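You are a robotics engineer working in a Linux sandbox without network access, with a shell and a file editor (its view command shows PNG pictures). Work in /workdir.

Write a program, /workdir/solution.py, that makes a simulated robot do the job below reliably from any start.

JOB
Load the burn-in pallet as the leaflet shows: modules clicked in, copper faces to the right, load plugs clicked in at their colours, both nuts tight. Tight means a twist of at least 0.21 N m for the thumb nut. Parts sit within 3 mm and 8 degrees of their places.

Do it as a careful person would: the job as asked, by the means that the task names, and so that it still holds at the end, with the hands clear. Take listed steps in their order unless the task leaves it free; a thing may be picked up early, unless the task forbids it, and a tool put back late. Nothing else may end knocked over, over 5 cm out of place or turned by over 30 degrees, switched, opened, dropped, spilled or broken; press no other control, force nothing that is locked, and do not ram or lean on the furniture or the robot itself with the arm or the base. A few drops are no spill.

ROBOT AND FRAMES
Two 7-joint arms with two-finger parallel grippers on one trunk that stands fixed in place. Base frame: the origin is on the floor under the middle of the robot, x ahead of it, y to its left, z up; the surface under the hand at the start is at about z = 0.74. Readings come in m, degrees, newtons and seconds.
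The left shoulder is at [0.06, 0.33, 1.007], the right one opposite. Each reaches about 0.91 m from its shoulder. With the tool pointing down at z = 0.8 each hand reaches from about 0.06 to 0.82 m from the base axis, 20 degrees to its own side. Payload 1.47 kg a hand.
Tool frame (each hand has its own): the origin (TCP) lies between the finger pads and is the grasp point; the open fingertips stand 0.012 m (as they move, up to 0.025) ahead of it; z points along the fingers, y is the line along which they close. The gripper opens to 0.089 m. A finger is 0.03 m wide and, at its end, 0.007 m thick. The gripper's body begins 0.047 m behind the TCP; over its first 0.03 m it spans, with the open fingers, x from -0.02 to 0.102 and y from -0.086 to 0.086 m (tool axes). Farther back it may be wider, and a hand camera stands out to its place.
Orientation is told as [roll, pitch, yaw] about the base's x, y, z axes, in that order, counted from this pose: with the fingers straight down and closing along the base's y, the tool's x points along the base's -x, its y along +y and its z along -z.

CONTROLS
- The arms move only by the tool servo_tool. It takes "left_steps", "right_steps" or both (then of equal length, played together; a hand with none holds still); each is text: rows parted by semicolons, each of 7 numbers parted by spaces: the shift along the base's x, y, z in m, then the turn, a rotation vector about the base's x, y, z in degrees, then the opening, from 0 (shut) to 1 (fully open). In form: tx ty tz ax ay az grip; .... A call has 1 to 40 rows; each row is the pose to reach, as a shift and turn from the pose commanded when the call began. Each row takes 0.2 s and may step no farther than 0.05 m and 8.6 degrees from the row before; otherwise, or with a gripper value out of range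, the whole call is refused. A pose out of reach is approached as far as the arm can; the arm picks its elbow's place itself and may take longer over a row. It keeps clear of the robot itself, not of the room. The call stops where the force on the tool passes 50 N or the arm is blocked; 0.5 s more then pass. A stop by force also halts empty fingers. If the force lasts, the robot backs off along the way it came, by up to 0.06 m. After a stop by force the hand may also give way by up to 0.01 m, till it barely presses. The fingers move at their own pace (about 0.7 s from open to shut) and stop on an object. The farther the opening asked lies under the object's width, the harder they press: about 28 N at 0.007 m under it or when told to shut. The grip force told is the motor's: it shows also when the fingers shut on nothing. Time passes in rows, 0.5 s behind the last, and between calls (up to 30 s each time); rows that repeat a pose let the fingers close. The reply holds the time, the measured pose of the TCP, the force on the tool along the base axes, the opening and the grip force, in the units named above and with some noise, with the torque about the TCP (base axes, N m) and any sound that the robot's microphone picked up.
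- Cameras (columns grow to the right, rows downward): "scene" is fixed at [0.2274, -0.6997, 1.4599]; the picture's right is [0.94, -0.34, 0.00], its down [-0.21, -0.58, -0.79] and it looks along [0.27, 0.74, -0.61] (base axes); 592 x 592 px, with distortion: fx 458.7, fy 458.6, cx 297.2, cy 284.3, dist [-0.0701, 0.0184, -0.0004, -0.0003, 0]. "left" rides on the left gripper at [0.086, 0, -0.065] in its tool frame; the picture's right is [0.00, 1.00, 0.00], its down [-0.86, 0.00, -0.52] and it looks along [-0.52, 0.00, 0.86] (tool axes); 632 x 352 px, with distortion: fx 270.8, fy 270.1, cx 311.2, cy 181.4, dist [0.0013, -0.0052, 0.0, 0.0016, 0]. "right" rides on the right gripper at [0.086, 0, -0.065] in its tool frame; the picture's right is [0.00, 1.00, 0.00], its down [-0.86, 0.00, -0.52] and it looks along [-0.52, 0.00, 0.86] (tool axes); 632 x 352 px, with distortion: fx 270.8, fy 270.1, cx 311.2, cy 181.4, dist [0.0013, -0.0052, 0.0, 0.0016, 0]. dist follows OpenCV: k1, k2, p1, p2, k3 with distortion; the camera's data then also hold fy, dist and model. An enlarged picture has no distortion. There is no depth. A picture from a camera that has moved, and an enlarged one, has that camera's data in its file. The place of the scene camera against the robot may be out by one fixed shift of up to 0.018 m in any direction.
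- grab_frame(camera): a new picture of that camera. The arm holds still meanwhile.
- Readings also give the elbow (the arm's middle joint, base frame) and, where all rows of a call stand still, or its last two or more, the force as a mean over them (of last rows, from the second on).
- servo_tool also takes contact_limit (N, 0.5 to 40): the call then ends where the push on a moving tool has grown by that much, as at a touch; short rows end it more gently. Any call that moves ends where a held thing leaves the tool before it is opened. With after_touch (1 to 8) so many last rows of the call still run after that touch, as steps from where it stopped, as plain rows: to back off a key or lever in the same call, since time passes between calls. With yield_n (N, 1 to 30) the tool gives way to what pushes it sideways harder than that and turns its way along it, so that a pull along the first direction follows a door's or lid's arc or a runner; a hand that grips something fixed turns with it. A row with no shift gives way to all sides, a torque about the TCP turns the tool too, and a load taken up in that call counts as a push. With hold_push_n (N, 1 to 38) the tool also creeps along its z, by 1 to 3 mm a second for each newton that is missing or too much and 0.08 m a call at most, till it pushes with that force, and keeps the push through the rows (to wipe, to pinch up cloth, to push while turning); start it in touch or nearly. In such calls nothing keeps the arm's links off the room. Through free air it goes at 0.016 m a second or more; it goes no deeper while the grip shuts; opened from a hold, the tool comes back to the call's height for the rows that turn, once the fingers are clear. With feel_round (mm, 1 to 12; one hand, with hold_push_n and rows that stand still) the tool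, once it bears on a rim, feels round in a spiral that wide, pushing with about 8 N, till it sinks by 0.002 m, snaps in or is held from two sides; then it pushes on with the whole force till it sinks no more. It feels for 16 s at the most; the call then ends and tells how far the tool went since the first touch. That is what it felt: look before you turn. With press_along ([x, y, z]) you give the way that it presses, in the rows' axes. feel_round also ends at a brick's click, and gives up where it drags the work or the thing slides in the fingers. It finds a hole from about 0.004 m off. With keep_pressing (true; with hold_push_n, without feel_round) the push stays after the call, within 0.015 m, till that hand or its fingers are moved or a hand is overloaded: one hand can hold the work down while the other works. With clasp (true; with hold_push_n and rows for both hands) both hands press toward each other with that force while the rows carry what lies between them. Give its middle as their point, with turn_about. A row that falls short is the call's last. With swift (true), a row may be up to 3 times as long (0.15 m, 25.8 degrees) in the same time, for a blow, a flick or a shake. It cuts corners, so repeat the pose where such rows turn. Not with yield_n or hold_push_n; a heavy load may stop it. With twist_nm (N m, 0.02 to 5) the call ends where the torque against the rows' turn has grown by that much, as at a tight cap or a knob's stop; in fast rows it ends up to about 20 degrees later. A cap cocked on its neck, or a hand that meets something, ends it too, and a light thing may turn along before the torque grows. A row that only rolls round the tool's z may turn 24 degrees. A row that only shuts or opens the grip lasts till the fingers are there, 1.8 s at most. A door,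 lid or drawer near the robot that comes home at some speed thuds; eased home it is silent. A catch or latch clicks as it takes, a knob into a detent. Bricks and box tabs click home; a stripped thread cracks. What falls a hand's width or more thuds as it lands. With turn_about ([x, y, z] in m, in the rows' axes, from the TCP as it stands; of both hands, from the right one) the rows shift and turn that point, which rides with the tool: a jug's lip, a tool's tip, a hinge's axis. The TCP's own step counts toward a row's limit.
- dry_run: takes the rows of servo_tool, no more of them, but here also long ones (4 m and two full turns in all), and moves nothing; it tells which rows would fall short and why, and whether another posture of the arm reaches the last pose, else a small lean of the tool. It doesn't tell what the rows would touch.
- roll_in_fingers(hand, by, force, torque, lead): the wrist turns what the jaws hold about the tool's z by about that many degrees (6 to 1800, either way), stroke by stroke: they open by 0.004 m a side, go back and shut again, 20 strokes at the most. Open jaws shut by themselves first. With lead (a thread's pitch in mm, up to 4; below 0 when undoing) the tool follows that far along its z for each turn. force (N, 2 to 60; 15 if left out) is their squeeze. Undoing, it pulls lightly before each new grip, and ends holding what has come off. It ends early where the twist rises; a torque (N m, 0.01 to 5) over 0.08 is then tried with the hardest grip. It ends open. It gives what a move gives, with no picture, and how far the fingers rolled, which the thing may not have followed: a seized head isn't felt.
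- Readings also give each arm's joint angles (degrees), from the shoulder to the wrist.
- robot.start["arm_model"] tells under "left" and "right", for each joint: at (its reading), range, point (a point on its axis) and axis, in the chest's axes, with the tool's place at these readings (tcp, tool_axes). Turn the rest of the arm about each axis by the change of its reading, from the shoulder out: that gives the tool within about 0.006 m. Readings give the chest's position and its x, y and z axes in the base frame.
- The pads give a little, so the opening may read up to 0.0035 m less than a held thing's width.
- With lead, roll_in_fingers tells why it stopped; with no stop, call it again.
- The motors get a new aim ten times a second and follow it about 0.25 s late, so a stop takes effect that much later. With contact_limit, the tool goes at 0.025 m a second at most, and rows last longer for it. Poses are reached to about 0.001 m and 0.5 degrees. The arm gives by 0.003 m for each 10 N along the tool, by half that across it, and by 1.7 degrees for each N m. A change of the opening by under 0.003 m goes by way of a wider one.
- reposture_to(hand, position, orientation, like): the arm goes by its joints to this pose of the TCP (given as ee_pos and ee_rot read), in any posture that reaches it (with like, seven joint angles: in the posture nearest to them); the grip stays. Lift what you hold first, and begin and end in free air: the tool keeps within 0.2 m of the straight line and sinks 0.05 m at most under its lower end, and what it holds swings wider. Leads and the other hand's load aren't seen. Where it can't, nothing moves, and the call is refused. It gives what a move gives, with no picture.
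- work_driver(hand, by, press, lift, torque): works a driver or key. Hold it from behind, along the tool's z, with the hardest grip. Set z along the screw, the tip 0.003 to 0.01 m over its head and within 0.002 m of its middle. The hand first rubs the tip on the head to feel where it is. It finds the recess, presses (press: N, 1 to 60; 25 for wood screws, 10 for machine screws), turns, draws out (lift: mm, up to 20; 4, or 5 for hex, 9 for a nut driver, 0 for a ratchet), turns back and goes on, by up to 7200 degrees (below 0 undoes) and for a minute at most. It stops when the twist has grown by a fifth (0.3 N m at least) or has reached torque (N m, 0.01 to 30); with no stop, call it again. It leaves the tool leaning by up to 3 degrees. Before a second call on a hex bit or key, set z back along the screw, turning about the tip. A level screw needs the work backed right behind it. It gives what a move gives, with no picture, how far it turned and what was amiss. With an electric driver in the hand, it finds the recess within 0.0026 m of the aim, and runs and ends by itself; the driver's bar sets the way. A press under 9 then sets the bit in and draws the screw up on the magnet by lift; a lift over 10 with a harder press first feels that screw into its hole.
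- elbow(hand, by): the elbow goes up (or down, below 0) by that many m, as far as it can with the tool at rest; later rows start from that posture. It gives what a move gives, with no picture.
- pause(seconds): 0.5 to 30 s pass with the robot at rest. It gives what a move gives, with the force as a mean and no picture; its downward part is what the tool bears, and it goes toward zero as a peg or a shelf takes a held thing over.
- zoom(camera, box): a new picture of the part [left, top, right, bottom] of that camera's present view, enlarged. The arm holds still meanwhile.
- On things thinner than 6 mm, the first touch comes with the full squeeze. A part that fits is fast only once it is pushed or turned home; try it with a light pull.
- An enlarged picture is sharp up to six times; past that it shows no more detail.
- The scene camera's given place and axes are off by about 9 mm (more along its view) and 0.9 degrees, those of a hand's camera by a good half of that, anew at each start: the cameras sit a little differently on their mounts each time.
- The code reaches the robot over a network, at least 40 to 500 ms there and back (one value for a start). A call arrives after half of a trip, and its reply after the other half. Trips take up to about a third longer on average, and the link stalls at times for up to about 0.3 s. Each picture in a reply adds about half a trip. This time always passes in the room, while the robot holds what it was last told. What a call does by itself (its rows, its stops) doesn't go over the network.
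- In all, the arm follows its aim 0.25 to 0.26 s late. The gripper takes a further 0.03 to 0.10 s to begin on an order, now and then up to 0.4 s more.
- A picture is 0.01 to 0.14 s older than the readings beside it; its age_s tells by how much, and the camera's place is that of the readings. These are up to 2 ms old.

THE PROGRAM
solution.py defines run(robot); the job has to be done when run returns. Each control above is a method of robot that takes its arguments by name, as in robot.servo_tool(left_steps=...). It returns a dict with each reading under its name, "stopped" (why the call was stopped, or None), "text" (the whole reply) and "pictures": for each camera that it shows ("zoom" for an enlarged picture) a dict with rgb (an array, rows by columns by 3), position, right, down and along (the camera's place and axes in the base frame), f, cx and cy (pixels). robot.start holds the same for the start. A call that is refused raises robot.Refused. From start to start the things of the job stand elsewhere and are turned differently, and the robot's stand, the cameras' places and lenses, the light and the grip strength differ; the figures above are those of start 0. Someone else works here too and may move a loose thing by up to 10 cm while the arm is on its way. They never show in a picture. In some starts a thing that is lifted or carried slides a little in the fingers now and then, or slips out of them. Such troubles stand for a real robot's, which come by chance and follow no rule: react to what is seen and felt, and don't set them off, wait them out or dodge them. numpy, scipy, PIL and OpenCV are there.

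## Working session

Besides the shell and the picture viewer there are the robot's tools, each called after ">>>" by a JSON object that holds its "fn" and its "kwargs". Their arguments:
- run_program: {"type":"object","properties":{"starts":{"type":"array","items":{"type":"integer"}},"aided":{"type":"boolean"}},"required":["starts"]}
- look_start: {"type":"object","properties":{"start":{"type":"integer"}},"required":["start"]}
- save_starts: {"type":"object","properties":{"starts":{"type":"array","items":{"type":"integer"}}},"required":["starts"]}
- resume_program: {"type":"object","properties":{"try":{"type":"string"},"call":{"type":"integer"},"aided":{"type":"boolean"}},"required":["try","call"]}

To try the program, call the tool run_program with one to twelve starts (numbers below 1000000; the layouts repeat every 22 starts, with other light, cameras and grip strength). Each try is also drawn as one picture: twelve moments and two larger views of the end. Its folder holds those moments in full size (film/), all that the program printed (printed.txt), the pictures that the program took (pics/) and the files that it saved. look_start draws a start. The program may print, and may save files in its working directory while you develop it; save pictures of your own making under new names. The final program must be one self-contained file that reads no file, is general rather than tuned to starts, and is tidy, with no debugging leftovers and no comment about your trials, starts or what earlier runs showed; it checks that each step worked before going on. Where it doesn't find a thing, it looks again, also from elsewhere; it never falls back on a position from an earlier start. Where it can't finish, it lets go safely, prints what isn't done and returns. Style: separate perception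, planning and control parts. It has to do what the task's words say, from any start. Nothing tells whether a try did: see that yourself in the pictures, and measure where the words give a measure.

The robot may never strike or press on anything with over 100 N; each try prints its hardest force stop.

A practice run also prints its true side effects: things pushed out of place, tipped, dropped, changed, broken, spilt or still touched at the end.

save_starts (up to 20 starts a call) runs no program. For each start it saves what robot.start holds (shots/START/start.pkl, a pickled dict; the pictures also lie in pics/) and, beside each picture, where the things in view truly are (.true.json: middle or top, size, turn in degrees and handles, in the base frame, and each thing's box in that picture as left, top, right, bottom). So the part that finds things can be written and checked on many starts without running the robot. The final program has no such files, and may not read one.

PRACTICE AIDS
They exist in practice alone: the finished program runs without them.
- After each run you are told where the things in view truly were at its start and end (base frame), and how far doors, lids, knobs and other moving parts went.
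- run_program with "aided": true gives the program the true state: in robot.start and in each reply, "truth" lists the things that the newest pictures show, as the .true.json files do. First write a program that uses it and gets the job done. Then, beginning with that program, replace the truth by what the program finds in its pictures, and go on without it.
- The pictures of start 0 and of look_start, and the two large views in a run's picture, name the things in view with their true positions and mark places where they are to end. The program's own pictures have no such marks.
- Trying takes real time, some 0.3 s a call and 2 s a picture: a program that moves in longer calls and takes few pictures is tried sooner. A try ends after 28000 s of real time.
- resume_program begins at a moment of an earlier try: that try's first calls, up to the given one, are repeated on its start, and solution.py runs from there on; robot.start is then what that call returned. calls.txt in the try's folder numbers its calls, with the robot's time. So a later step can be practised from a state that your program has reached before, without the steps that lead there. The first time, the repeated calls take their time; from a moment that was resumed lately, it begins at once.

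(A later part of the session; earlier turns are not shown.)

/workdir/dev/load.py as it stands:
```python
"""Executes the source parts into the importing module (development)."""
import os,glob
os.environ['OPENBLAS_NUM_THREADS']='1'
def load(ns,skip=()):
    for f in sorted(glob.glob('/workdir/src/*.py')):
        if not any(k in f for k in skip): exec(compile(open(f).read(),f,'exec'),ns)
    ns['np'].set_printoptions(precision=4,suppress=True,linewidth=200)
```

```bash
cd /workdir; cat runs/008_start22/solution.py | head -60; cut -c1-260 runs/008_start22/log.txt | head -70
```

```text
import sys; sys.path.insert(0,'/workdir/dev')
from xlib import *
PY=-90.7; PP=np.array([.604,.1222,.74])
def pal(x,y,z): return PP+Rz(PY)@np.array([x,y,z])*1e-3
def run(robot):
    x=X(robot); x.log(time.time())
    x.frame=lambda p:Rz(-PY)@(p-PP)*1e3
    def down(h,dz,lim,tag,step=.005): x.rel(h,[0,0,-dz],step=step,contact_limit=lim,tag=tag)
    def feel(h,N,w,n=3,**kw):
        x.rows(h,[[0,0,0,0,0,0,0]]*n,'feel',hold_push_n=N,feel_round=w,**kw); x.log('   ',[l for l in x.last['text'].split('\n') if not l.startswith(('left_','right_','chest','time_s','left joints','right joints','stops so far'))],[k for k in x.last if not k.startswith(('left_','right_','chest'))])
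    def push(h,N,n=10,**kw): x.rows(h,[[0,0,0,0,0,0,0]]*n,'push %d'%N,hold_push_n=N,**kw)
    x.jump('right',[.4,-.45,1.0],ori(180,0))
    h='left'
    for (mx,my,ya),slot,off in (((.65,.357,175),0,(2,2)),((.657,.455,169),-52,(-1.5,-1))):
        x.jump(h,[mx,my,.92],ori(ya,0)); x.fingers(h,.045)
        x.move(h,[mx,my,.74+.042-.024+.025],ori(ya,0)); x.fingers(h,0)
        x.rel(h,[0,0,.135])
        R=ori(PY+270,0); top=17+42-24+25
        x.move(h,pal(slot,25,top+115),R); x.move(h,pal(slot+off[0],25+off[1],top+22),R)
        if slot==0:
            feel(h,20,4); push(h,30); push(h,38)
        else:
            x.rel(h,[0,0,-.03],step=.003,yield_n=1.5,tag='yield'); x.rel(h,[0,0,-.01],step=.003,yield_n=1.5,tag='yield'); push(h,25); push(h,38)
        x.shot(h,'in',1.01)
        x.fingers(h,.04); x.rel(h,[0,0,.02],tag='ease'); x.rel(h,[0,0,.11]); x.shot(h,'in2',1.01)
    # sleeves
    for (sx,sy),px,ya in (((.604,.51),-150,200),):
        x.move(h,[sx,sy,.93],ori(ya,0),grip=.5); x.move(h,[sx,sy,.74+.066],ori(ya,0)); x.fingers(h,0)
        x.rel(h,[0,0,.14]); R=ori(179,0); x.move(h,pal(px,25,66+135),R); x.move(h,pal(px,25,66+112),R); x.shot(h,'sleeve',1.01)
        feel(h,8,5); x.shot(h,'sleeve',1.01)
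        down(h,.1,6,'sleeve down'); x.fingers(h,.05); x.rel(h,[0,0,.12]); x.shot(h,'sleeve2',1.01)
    # heat sink
    for (sx,sy,ya),slot,off in (((.424,.116,150),0,(2,0)),):
        x.move(h,[sx,sy,.93],ori(ya,0),grip=.07/.089); x.move(h,[sx,sy,.74+.054-.016+.024],ori(ya,0)); x.fingers(h,0)
        x.rel(h,[0,0,.135]); R=ori(PY+180,0); top=24.6+54-16+24
        x.move(h,pal(slot,25,top+110),R); x.move(h,pal(slot,25,top+42),R); x.shot(h,'sink',1.01)
        for dx,dy,da in ((1.5,0,0),(3,0,0),(-1.5,0,0),(-3,0,0),(0,0,4),(0,0,0)):
            x.move(h,pal(slot+dx,25+dy,top+42),ori(PY+180+da,0)); down(h,.05,5,'sink %s %s %s'%(dx,dy,da)); x.rel(h,[0,0,.02])
        down(h,.03,5,'sink final'); feel(h,10,4); x.fingers(h,.06); x.rel(h,[0,0,.12]); x.shot(h,'sink2',1.01)
    x.move(h,[.45,.45,1.0],ori(170,0))
    # flat plug, tilted
    h='right'
    Q=np.array([.5699,-.3092,.74]); ya=82.6   # pins point along the plug's -y
    up=Rz(-97.4)@np.array([0,1,0]); x.log('top end',up)
    R=ori(ya+180,-28)
    x.log('tool z',R[:,2],'tool x',R[:,0])
    tip=Q+up*.001+[0,0,.0015+.0155*np.sin(np.radians(28))]+up*.003; tcp=tip-R[:,2]*.0245
    x.jump(h,tcp+[0,0,.1],R); x.fingers(h,.05); x.move(h,tcp+[0,0,.02],R); x.move(h,tcp,R,contact_limit=5); x.shot(h,'plug',1.01); x.fingers(h,0); x.shot(h,'plug',1.01)
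    p,Rm=x.pose(h); Rp=np.c_[np.cross([0,0,-1],up),[0,0,-1],up]; G=(Rp.T@(p-(Q-up*.014+[0,0,.008])),Rp.T@Rm); x.log('grasp',G)
    x.rel(h,[0,0,.12])
    Rs=Rz(PY); 
    if (Rs@G[1])[:,2]@Rs[:,1]<0: Rs=Rz(PY+180)
    R=Rs@G[1]; T=pal(-52,-58,29.2)+Rs@G[0]
    x.jump(h,T+[0,0,.12],R); x.move(h,T+[0,0,.018],R); x.shot(h,'plug',1.01)
    feel(h,15,4,press_along=[0,0,-1]); x.shot(h,'plug',1.01); push(h,25,press_along=[0,0,-1]); x.shot(h,'plug',1.01)
    x.fingers(h,.042); x.rel(h,[0,0,.1]); x.shot(h,'plug2',1.01)
    x.log(time.time())
1797882617.856205
jump           r 3.2 [ 574.8 -197.2  259.9] [-0.2, 0.2, 179.8] F [0.3, 0.6, 0.4] T [0.01, 0.02, 0.0] w 0.0887 0.0 
jump           l 6.6 [-235.7   42.7  179.4] [0.3, 0.0, 175.0] F [0.3, -0.2, 0.1] T [-0.03, 0.03, 0.02] w 0.0886 0.2 
grip           l 8.1 [-235.4   42.6  179.6] [0.2, 0.0, 174.9] F [-0.03, 0.21, 0.23] T [0.02, -0.01, 0.0] w 0.0453 0.1 
move           l 9.8 [-235.    44.2   42.5] [0.0, 0.0, 174.9] F [0.2, 1.0, -0.2] T [0.03, 0.03, -0.02] w 0.0453 0.0 
grip           l 11.3 [-235.4   44.3   42.8] [0.0, 0.1, 174.9] F [0.16, -0.06, 0.11] T [-0.01, 0.01, 0.01] w 0.0203 28.1 
rel            l 13.0 [-235.2   44.9  179.7] [0.0, 0.1, 174.9] F [-0.8, -0.3, -0.6] T [0.0, 0.0, -0.03] w 0.0203 28.1 
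move           l 15.1 [  1.1  25.  174.6] [0.0, -0.1, 179.3] F [-0.6, 0.4, -0.6] T [0.02, 0.02, 0.01] w 0.0203 28.5 
move           l 16.6 [ 2.4 25.8 80.8] [-0.1, -0.1, 179.3] F [-0.3, 0.4, -0.4] T [0.03, 0.0, 0.02] w 0.0203 27.6 
feel           l 22.9 [-0.1 26.2 61. ] [0.2, -0.1, 178.8] F [-1.36, 0.44, 6.53] T [-0.02, -0.26, 0.09] w 0.0203 27.5 ['the left tool went since the first touch: [-0.0001, 0.0025, -0.0159]', 'heard: snap', 'stopped in row 3 (left hand): it sank and bears again,
    ['the left tool went since the first touch: [-0.0001, 0.0025, -0.0159]', 'heard: snap', 'stopped in row 3 (left hand): it sank and bears again, or is held from two sides; the commanded pose is now the measured one'] ['stopped', 'text', 'time_s', "left join
push 30        l 25.6 [ 0.1 28.5 56.6] [0.2, 0.3, 178.8] F [-11.26, 4.61, 23.49] T [0.16, 0.3, -0.02] w 0.0203 27.5 
push 38        l 28.3 [ 0.4 31.8 43.2] [0.1, 0.8, 178.9] F [-9.7, 4.8, 31.14] T [0.3, 0.4, 0.04] w 0.0203 28.2 
grip           l 30.7 [ 0.4 31.8 43.2] [0.1, 0.7, 178.9] F [-0.13, -0.06, 0.18] T [-0.01, -0.02, -0.02] w 0.0399 0.0 
ease           l 31.8 [-0.3 25.8 38.2] [0.1, -0.2, 178.9] F [-0.1, -0.2, -0.1] T [-0.03, 0.01, 0.0] w 0.0399 0.1 
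rel            l 33.2 [ -0.   24.8 148.3] [0.1, -0.1, 178.9] F [-0.5, -0.3, -0.2] T [-0.01, -0.02, -0.02] w 0.0399 0.0 
jump           l 35.4 [-334.3   48.9  180.1] [0.0, 0.1, 169.2] F [0.0, 0.2, 0.6] T [0.0, -0.03, 0.01] w 0.0399 0.1 
grip           l 36.7 [-333.8   49.2  180.2] [0.0, 0.1, 169.1] F [-0.2, -0.01, -0.06] T [0.01, -0.01, 0.02] w 0.0451 0.0 
move           l 38.5 [-332.2   48.4   42.4] [0.0, 0.0, 169.1] F [0.0, 0.2, 0.4] T [-0.01, 0.0, 0.01] w 0.0451 0.0 
grip           l 39.8 [-332.3   48.6   42.8] [0.0, 0.1, 169.1] F [0.16, 0.24, -0.12] T [0.0, -0.04, 0.0] w 0.0199 28.2 
rel            l 41.5 [-333.3   48.2  177. ] [0.0, 0.0, 169.1] F [-0.1, -0.4, -1.5] T [0.02, 0.02, 0.01] w 0.0199 28.1 
move           l 43.9 [-52.1  27.9 174.5] [0.2, 0.1, 178.9] F [0.5, -0.2, -1.6] T [0.02, -0.02, 0.01] w 0.0199 27.6 
move           l 45.4 [-51.9  21.4  82.1] [-0.2, 0.0, 179.4] F [0.0, 0.7, -0.9] T [0.0, 0.0, -0.03] w 0.0199 27.6 
yield          l 48.3 [-51.5  25.   67.7] [0.0, -1.7, 179.3] F [3.0, -0.5, 8.9] T [0.01, 0.05, -0.01] w 0.0199 27.1 
yield          l 50.0 [-51.7  23.8  67.4] [0.0, -1.7, 179.4] F [6.4, -0.2, 12.6] T [-0.02, -0.05, -0.02] w 0.0199 28.0 
push 25        l 52.6 [-51.6  24.   67.4] [-0.1, -1.7, 179.4] F [-0.09, 0.82, 23.2] T [0.02, 0.1, 0.0] w 0.0199 28.0 
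push 38        l 55.3 [-52.   25.   44.1] [0.0, -1.2, 179.5] F [-1.0, 1.14, 28.18] T [0.05, -0.04, 0.03] w 0.0199 28.2 
grip           l 57.4 [-52.   25.   44.2] [0.0, -1.2, 179.4] F [-0.01, -0.05, 0.15] T [0.02, -0.03, -0.03] w 0.0397 0.1 
ease           l 58.5 [-53.7  14.5  41.3] [-0.2, -2.9, 179.5] F [0.5, -0.2, 1.3] T [0.01, -0.05, 0.0] w 0.0397 0.1 
rel            l 60.0 [-55.6  15.6 150. ] [-0.2, -2.8, 179.5] F [-0.2, -0.1, -0.6] T [0.0, 0.01, -0.01] w 0.0397 0.0 
move           l 62.9 [-388.1   -4.   190.7] [0.0, 0.0, -160.5] F [0.0, -0.3, -1.0] T [0.0, 0.01, -0.03] w 0.0448 0.1 
move           l 64.4 [-385.4   -5.8   66.9] [-0.1, 0.0, -160.0] F [0.2, 1.0, -0.1] T [-0.01, 0.0, -0.01] w 0.0448 0.0 
grip           l 65.9 [-385.4   -5.5   66.7] [-0.1, 0.0, -160.0] F [0.15, 0.03, 0.18] T [0.02, -0.05, 0.01] w 0.0218 28.0 
rel            l 67.6 [-385.7   -6.2  205.8] [-0.1, 0.0, -159.9] F [0.5, -0.1, -0.3] T [0.0, -0.05, -0.02] w 0.0218 27.8 
move           l 69.7 [-150.6   26.   200.8] [0.0, -0.2, 179.4] F [0.5, 0.4, -0.3] T [-0.01, 0.01, -0.01] w 0.0218 27.7 
move           l 70.7 [-150.1   24.9  178. ] [0.0, -0.2, 178.9] F [-0.3, -0.2, -0.3] T [0.03, -0.02, -0.02] w 0.0218 28.1 
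feel           l 80.9 [-150.2   25.3   98.5] [0.0, -0.2, 178.9] F [0.07, -0.09, -0.17] T [-0.01, 0.01, 0.0] w 0.0218 28.1 ['the left tool went since the first touch: [-0.0006, 0.0, -0.0556]']
    ['the left tool went since the first touch: [-0.0006, 0.0, -0.0556]'] ['stopped', 'text', 'time_s', "left joints allow a turn about the tool's z of", 'the left tool went since the first touch', 'truth', 'pictures']
sleeve down    l 82.9 [-150.5   25.1   80.6] [0.0, -0.2, 178.9] F [-0.6, 0.1, 0.9] T [-0.02, -0.04, 0.03] w 0.0218 28.0 ['stopped in row 6 (left hand): the force on the tool changed by as much as was asked; the commanded pose now li']
grip           l 84.4 [-150.4   25.1   80.6] [0.0, -0.2, 178.9] F [-0.04, 0.17, 0.22] T [-0.01, -0.06, 0.02] w 0.05 0.1 
rel            l 85.9 [-150.2   26.7  202. ] [0.0, -0.1, 178.9] F [-0.2, 0.0, -1.2] T [0.02, 0.03, 0.01] w 0.05 0.1 
move           l 88.4 [   7.5 -181.   187.3] [-0.1, 0.2, 149.8] F [0.5, 0.4, -0.2] T [-0.03, -0.03, 0.02] w 0.0701 0.0 
move           l 89.9 [  10.7 -181.5   63.8] [0.0, -0.1, 149.9] F [-0.7, -0.6, 0.4] T [0.02, -0.02, 0.01] w 0.0697 0.1 
grip           l 91.7 [  10.6 -181.4   63.9] [0.0, 0.0, 149.9] F [0.04, 0.15, -0.04] T [-0.01, 0.01, -0.04] w 0.0407 28.5 
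rel            l 93.4 [   8.2 -180.5  196.8] [0.0, 0.0, 149.9] F [0.2, -0.2, -0.6] T [-0.01, 0.02, -0.01] w 0.0407 27.7 
move           l 95.9 [ -0.7  25.6 198.1] [0.1, -0.2, 89.5] F [0.1, -0.8, -0.3] T [-0.01, -0.01, -0.04] w 0.0407 27.2 
move           l 97.3 [  1.2  26.  129.6] [-0.1, 0.1, 89.5] F [-0.2, -0.3, -1.0] T [-0.01, 0.01, 0.02] w 0.0407 27.5 
move           l 98.7 [  1.6  24.7 127.6] [-0.1, 0.2, 89.0] F [-0.6, 0.4, 0.0] T [-0.02, 0.03, -0.01] w 0.0407 27.2 
sink 1.5 0 0   l 101.2 [ 0.5 24.3 89.9] [0.0, -0.3, 89.0] F [0.8, 1.7, 0.4] T [0.14, 0.06, -0.07] w 0.0407 27.6 ['stopped in row 9 (left hand): the force on the tool changed by as much as was asked; the commanded pose now li']
rel            l 102.3 [  1.2  23.5 109.2] [0.0, -0.4, 89.0] F [0.7, 2.9, -0.9] T [0.19, -0.07, -0.1] w 0.0407 27.7 
move           l 103.4 [  5.4  25.5 128.3] [0.1, 0.4, 89.2] F [0.3, -0.6, 0.4] T [0.04, -0.02, 0.02] w 0.0407 27.7 
sink 3 0 0     l 104.6 [  5.2  25.4 124.3] [0.1, 0.4, 89.2] F [-0.1, 0.4, -0.2] T [0.04, 0.02, 0.02] w 0.0407 27.9 ['stopped in row 3 (left hand): the force on the tool changed by as much as was asked; the commanded pose now li']
rel            l 105.7 [  4.3  25.3 143.8] [0.0, 0.4, 89.2] F [0.2, -1.0, 0.0] T [-0.01, -0.03, 0.06] w 0.0407 28.2 
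move           l 106.8 [ -1.7  25.8 130. ] [0.2, 0.0, 89.6] F [-0.1, -1.0, -0.9] T [0.06, -0.01, -0.03] w 0.0407 27.4 
sink -1.5 0 0  l 109.5 [-1.3 25.4 90. ] [0.0, 0.5, 89.5] F [1.8, -1.2, 0.5] T [-0.16, -0.01, -0.02] w 0.0407 28.0 ['stopped in row 10 (left hand): the force on the tool changed by as much as was asked; the commanded pose now l']
rel            l 110.6 [ -2.   24.4 110.1] [-0.2, 0.2, 89.3] F [1.8, -2.7, -1.8] T [-0.23, -0.03, -0.04] w 0.0407 27.6 
move           l 111.7 [ -4.6  25.5 129.1] [0.1, -0.3, 89.3] F [-0.4, 0.3, 0.3] T [0.02, 0.03, 0.01] w 0.0407 27.8 
sink -3 0 0    l 114.3 [-1.7 25.6 90.2] [0.1, 0.3, 89.1] F [0.9, -2.6, -1.6] T [-0.13, -0.02, 0.0] w 0.0407 27.9 ['stopped in row 10 (left hand): the force on the tool changed by as much as was asked; the commanded pose now l']
rel            l 115.5 [ -1.9  24.4 110.3] [0.3, 0.2, 89.5] F [0.7, -2.3, -1.0] T [-0.18, 0.0, -0.05] w 0.0407 27.5 
move           l 116.5 [ -2.6  30.2 132.8] [-0.8, -0.1, 93.3] F [0.9, 0.3, 1.8] T [-0.04, 0.04, 0.01] w 0.041 27.7 
sink 0 0 4     l 117.8 [ -1.1  26.6 123. ] [-0.1, -0.2, 93.2] F [-0.3, -0.8, 0.6] T [-0.01, -0.02, -0.04] w 0.041 27.7 ['stopped in row 3 (left hand): the force on the tool changed by as much as was asked; the commanded pose now li']
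rel            l 118.9 [ -1.6  26.2 143.1] [-0.1, -0.2, 93.2] F [-0.3, 0.4, -1.3] T [0.01, 0.02, 0.03] w 0.041 27.2 
move           l 120.0 [ -0.   24.8 128.2] [-0.2, -0.2, 89.6] F [0.6, 0.2, -0.5] T [-0.01, -0.01, 0.03] w 0.041 27.5 
sink 0 0 0     l 122.6 [ 0.2 25.5 90.6] [-0.2, -0.3, 89.6] F [-0.1, 1.0, 0.5] T [0.0, -0.02, 0.01] w 0.041 27.5 ['stopped in row 9 (left hand): the force on the tool changed by as much as was asked; the commanded pose now li']
rel            l 123.7 [  0.2  25.5 109.5] [-0.1, -0.3, 89.6] F [0.3, 0.1, -0.9] T [0.0, 0.04, 0.02] w 0.041 27.9 
sink final     l 125.5 [ 0.1 24.9 90.3] [-0.2, -0.3, 89.6] F [-0.4, 0.3, -0.3] T [0.04, -0.01, 0.06] w 0.041 27.4 ['stopped in row 6 (left hand): the force on the tool changed by as much as was asked; the commanded pose now li']
feel           l 142.8 [-1.  26.4 89.6] [-0.1, 0.3, 88.2] F [-0.03, 0.59, 7.11] T [-0.09, 0.14, 0.09] w 0.0409 27.6 ['the left tool went since the first touch: [0.0013, 0.0012, -0.0005]']
    ['the left tool went since the first touch: [0.0013, 0.0012, -0.0005]'] ['stopped', 'text', 'time_s', "left joints allow a turn about the tool's z of", 'the left tool went since the first touch', 'truth', 'pictures']
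grip           l 144.5 [-1.  26.2 89.6] [-0.1, 0.2, 88.1] F [-0.12, 0.17, 0.09] T [0.03, -0.01, -0.01] w 0.0603 0.1 
rel            l 146.1 [ -3.4  23.8 203.6] [0.1, -0.2, 88.1] F [0.0, 0.8, 0.0] T [0.01, 0.04, 0.01] w 0.0603 0.1 
```

```bash
cd /workdir; sed -n 8,70p runs/010_start22/solution.py | cut -c1-260; grep -v "^move\|^rel \|^jump\|^grip\|^     \[" runs/010_start22/log.txt | cut -c1-250 | tail -42
```

```text
    x.jump('left',[.4,.45,1.0],ori(180,0))
    h='right'
    for Q,a,sock,t in ((np.array([.5699,-.3092,.74]),-7.4,-52,28),):
        up=Rz(a)@[1,0,0]; R=ori(a+180,-t)
        tip=Q+up*.003+[0,0,.002+.0155*np.sin(np.radians(t))]; tcp=tip-R[:,2]*.0245
        x.jump(h,tcp+[0,0,.1],R); x.fingers(h,.05); x.move(h,tcp+[0,0,.02],R); x.move(h,tcp,R,contact_limit=5); x.shot(h,'plug',1.01); x.fingers(h,0); x.shot(h,'plug',1.01)
        p,Rm=x.pose(h); Rp=np.c_[np.cross([0,0,-1],up),[0,0,-1],up]; G=(Rp.T@(p-(Q-up*.014+[0,0,.008])),Rp.T@Rm); x.log('grasp',G[0])
        x.rel(h,[0,0,.12]); Rs=Rz(PY)
        if (Rs@G[1])[:,2]@Rs[:,1]<0: Rs=Rz(PY+180)
        R=Rs@G[1]; T=pal(sock,-58,30)+Rs@G[0]; x.log('seat',x.frame(T))
        x.jump(h,T+[0,0,.12],R); x.move(h,T+[0,0,.019],R); x.shot(h,'plug',1.01)
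        x.down(h,.022,3,'touch'); x.shot(h,'plug',1.01)
        x.feel(h,12,3,press_along=[0,0,-1]); x.full(); x.shot(h,'plug',1.01)
        x.fingers(h,.042); x.rel(h,[0,0,.1]); x.shot(h,'plug2',1.01)
    x.jump(h,[.4,-.45,1.0],ori(180,0))
    h='left'
    for (sx,sy),px,ya,t in (((.604,.51),-150,200,0),((.767,.259),150,175,8)):
        R=ori(ya,t); off=-R[:,2]*.025
        x.move(h,[sx,sy,.95],R,grip=.5); x.move(h,np.array([sx,sy,.74+.041])+off,R); x.fingers(h,0)
        x.rel(h,[0,0,.14]); R=ori(165,t); off=-R[:,2]*.025; x.move(h,pal(px,25,41+135)+off,R); x.move(h,pal(px,25,41+111)+off,R)
        x.down(h,.1,3,'touch')
        if x.frame(x.pose(h)[0])[2]>150: x.feel(h,8,4,press_along=[0,0,-1]); x.full(); x.down(h,.1,4,'sleeve down')
        x.fingers(h,.05); x.rel(h,[0,0,.12]); x.shot(h,'sleeve2',1.01)
    # bar
    R=ori(90.3,0); B=np.array([.723,.13,.74+.002+.025])
    x.move(h,B+[0,0,.18],R,grip=.5); x.move(h,B,R); x.fingers(h,0); x.rel(h,[0,0,.13]); x.shot(h,'bar',1.01)
    R=ori(PY+180,0); x.move(h,pal(0,25,27+115),R); x.move(h,pal(0,25,27+111),R); x.shot(h,'bar',1.01)
    x.down(h,.04,3,'touch'); x.shot(h,'bar',1.01)
    if x.frame(x.pose(h)[0])[2]>120: x.feel(h,8,4); x.full(); x.down(h,.03,4,'bar down')
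    x.fingers(h,.05); x.rel(h,[0,0,.1]); x.shot(h,'bar2',1.01)
    x.move(h,[.45,.45,1.0],ori(170,0))
    # nut
    h='right'; N=np.array([.6248,-.1899,.74+.005+.025]); R=ori(200,0)
    x.move(h,N+[0,0,.15],R,grip=.55); x.move(h,N,R); x.fingers(h,0); x.rel(h,[0,0,.13]); x.shot(h,'nut',1.01)
    x.move(h,pal(150,25,30+125),R); x.move(h,pal(150,25,30+111),R); x.shot(h,'nut',1.01)
    x.down(h,.02,3,'touch'); x.feel(h,6,3); x.full(); x.shot(h,'nut',1.01)
    for k in range(4):
        x.last=robot.roll_in_fingers(hand=h,by=1800 if k else 360,force=15,torque=.3,lead=1.25); x.rep(h,'roll'); x.full(); x.shot(h,'nut',1.01)
    x.log(time.time())
1797883188.5432422
grasp [-0.0002 -0.0224  0.029 ]
seat [-52.2332 -80.4     58.9949]
touch          r 22.1 [-52.1 -79.9  59. ] [-0.1, 62.1, 179.4] F [0.4, 0.7, -2.9] T [0.04, -0.01, -0.01] w 0.0319 27.9 ['heard: snap', 'stopped in row 5 (right hand): the force on the tool changed by as much as was asked; the commanded pose now l']
feel           r 39.7 [-50.6 -81.9  58. ] [2.5, 63.5, -178.8] F [0.23, -1.22, 7.29] T [0.1, -0.31, -0.33] w 0.032 27.3 ['the right tool went since the first touch: [-0.0019, -0.0015, -0.0012]']
touch          l 59.1 [-150.3   26.9  172.2] [0.2, 0.0, 165.0] F [0.5, -0.6, 0.4] T [-0.01, -0.02, -0.03] w 0.0222 28.1 ['stopped in row 3 (left hand): the force on the tool changed by as much as was asked; the commanded pose now li']
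feel           l 70.0 [-149.6   22.5   92.3] [0.7, 0.1, 165.0] F [-0.01, -0.29, 1.76] T [0.0, 0.0, -0.03] w 0.0222 27.6 ['the left tool went since the first touch: [-0.0048, -0.0008, -0.0798]']
sleeve down    l 71.6 [-149.5   22.5   80.1] [0.7, 0.2, 165.0] F [-0.1, -0.6, 0.1] T [-0.02, -0.03, 0.02] w 0.0222 28.2 ['stopped in row 5 (left hand): the force on the tool changed by as much as was asked; the commanded pose now li']
touch          l 87.3 [148.6  22.  173.1] [0.1, 7.9, 165.0] F [-0.5, 0.3, -0.8] T [0.02, 0.0, 0.01] w 0.0221 28.3 ['stopped in row 3 (left hand): the force on the tool changed by as much as was asked; the commanded pose now li']
feel           l 99.9 [149.6  22.5  94.1] [0.2, 8.2, 164.9] F [3.05, -3.29, 0.83] T [-0.01, -0.03, 0.01] w 0.0221 28.2 
sleeve down    l 101.5 [149.7  22.4  81. ] [0.1, 8.1, 164.9] F [2.2, -2.7, 0.4] T [-0.02, -0.03, -0.01] w 0.0221 28.2 ['stopped in row 5 (left hand): the force on the tool changed by as much as was asked; the commanded pose now li']
touch          l 116.2 [ -0.1  24.1 134.9] [-0.1, -0.1, 89.5] F [0.1, 0.7, -2.5] T [0.1, 0.02, 0.0] w 0.0282 28.3 ['stopped in row 3 (left hand): the force on the tool changed by as much as was asked; the commanded pose now li']
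feel           l 124.1 [ -2.3  23.2 108.6] [0.0, -0.4, 89.8] F [-0.13, -0.05, 2.69] T [0.01, -0.02, -0.01] w 0.0282 28.5 ['the left tool went since the first touch: [-0.0016, 0.0023, -0.0264]', 'stopped in row 3 (left hand): it sank and bears again, 
bar down       l 125.2 [ -2.2  23.3 108.6] [0.0, -0.4, 89.8] F [-0.5, 0.1, -2.9] T [0.13, -0.02, -0.01] w 0.0282 27.3 ['stopped in row 2 (left hand): the force on the tool changed by as much as was asked; the commanded pose now li']
touch          r 144.7 [149.   25.8 137.4] [-0.1, 0.1, -160.2] F [0.0, -0.3, -0.6] T [0.03, -0.03, 0.0] w 0.0295 27.4 ['stopped in row 3 (right hand): the force on the tool changed by as much as was asked; the commanded pose now l']
feel           r 149.3 [150.7  24.6 131.7] [-0.1, 0.6, -160.2] F [-0.29, -0.39, 4.34] T [-0.03, -0.01, -0.02] w 0.0291 27.8 ['the right tool went since the first touch: [-0.0022, -0.0021, -0.0053]', 'stopped in row 3 (right hand): it sank and bears a
roll           r 177.9 [150.8  25.3 130.1] [-0.2, 0.7, -160.3] F [-0.19, -0.04, 0.0] T [-0.03, -0.01, 0.01] w 0.0445 0.1 ['fingers rolled: 360.0', 'strokes: 4']
roll           r 239.7 [150.6  25.  126.6] [-0.8, -0.5, 39.2] F [0.08, 0.07, -0.08] T [-0.02, 0.02, 0.01] w 0.0445 0.1 ['fingers rolled: 1060.0', 'strokes: 7']
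roll           r 299.7 [150.5  25.3 124.2] [-0.6, -0.2, 38.8] F [0.12, -0.04, -0.21] T [-0.01, 0.03, -0.02] w 0.0445 0.1 ['fingers rolled: 900.0', 'strokes: 6']
roll           r 320.2 [150.6  25.2 124.4] [0.3, 0.5, -164.8] F [0.09, -0.16, -0.27] T [0.0, -0.02, 0.0] w 0.0445 0.0 ['fingers rolled: 11.0', 'strokes: 2', 'stopped: the twist at the wrist rose to the torque asked for']
1797883646.0456195
```

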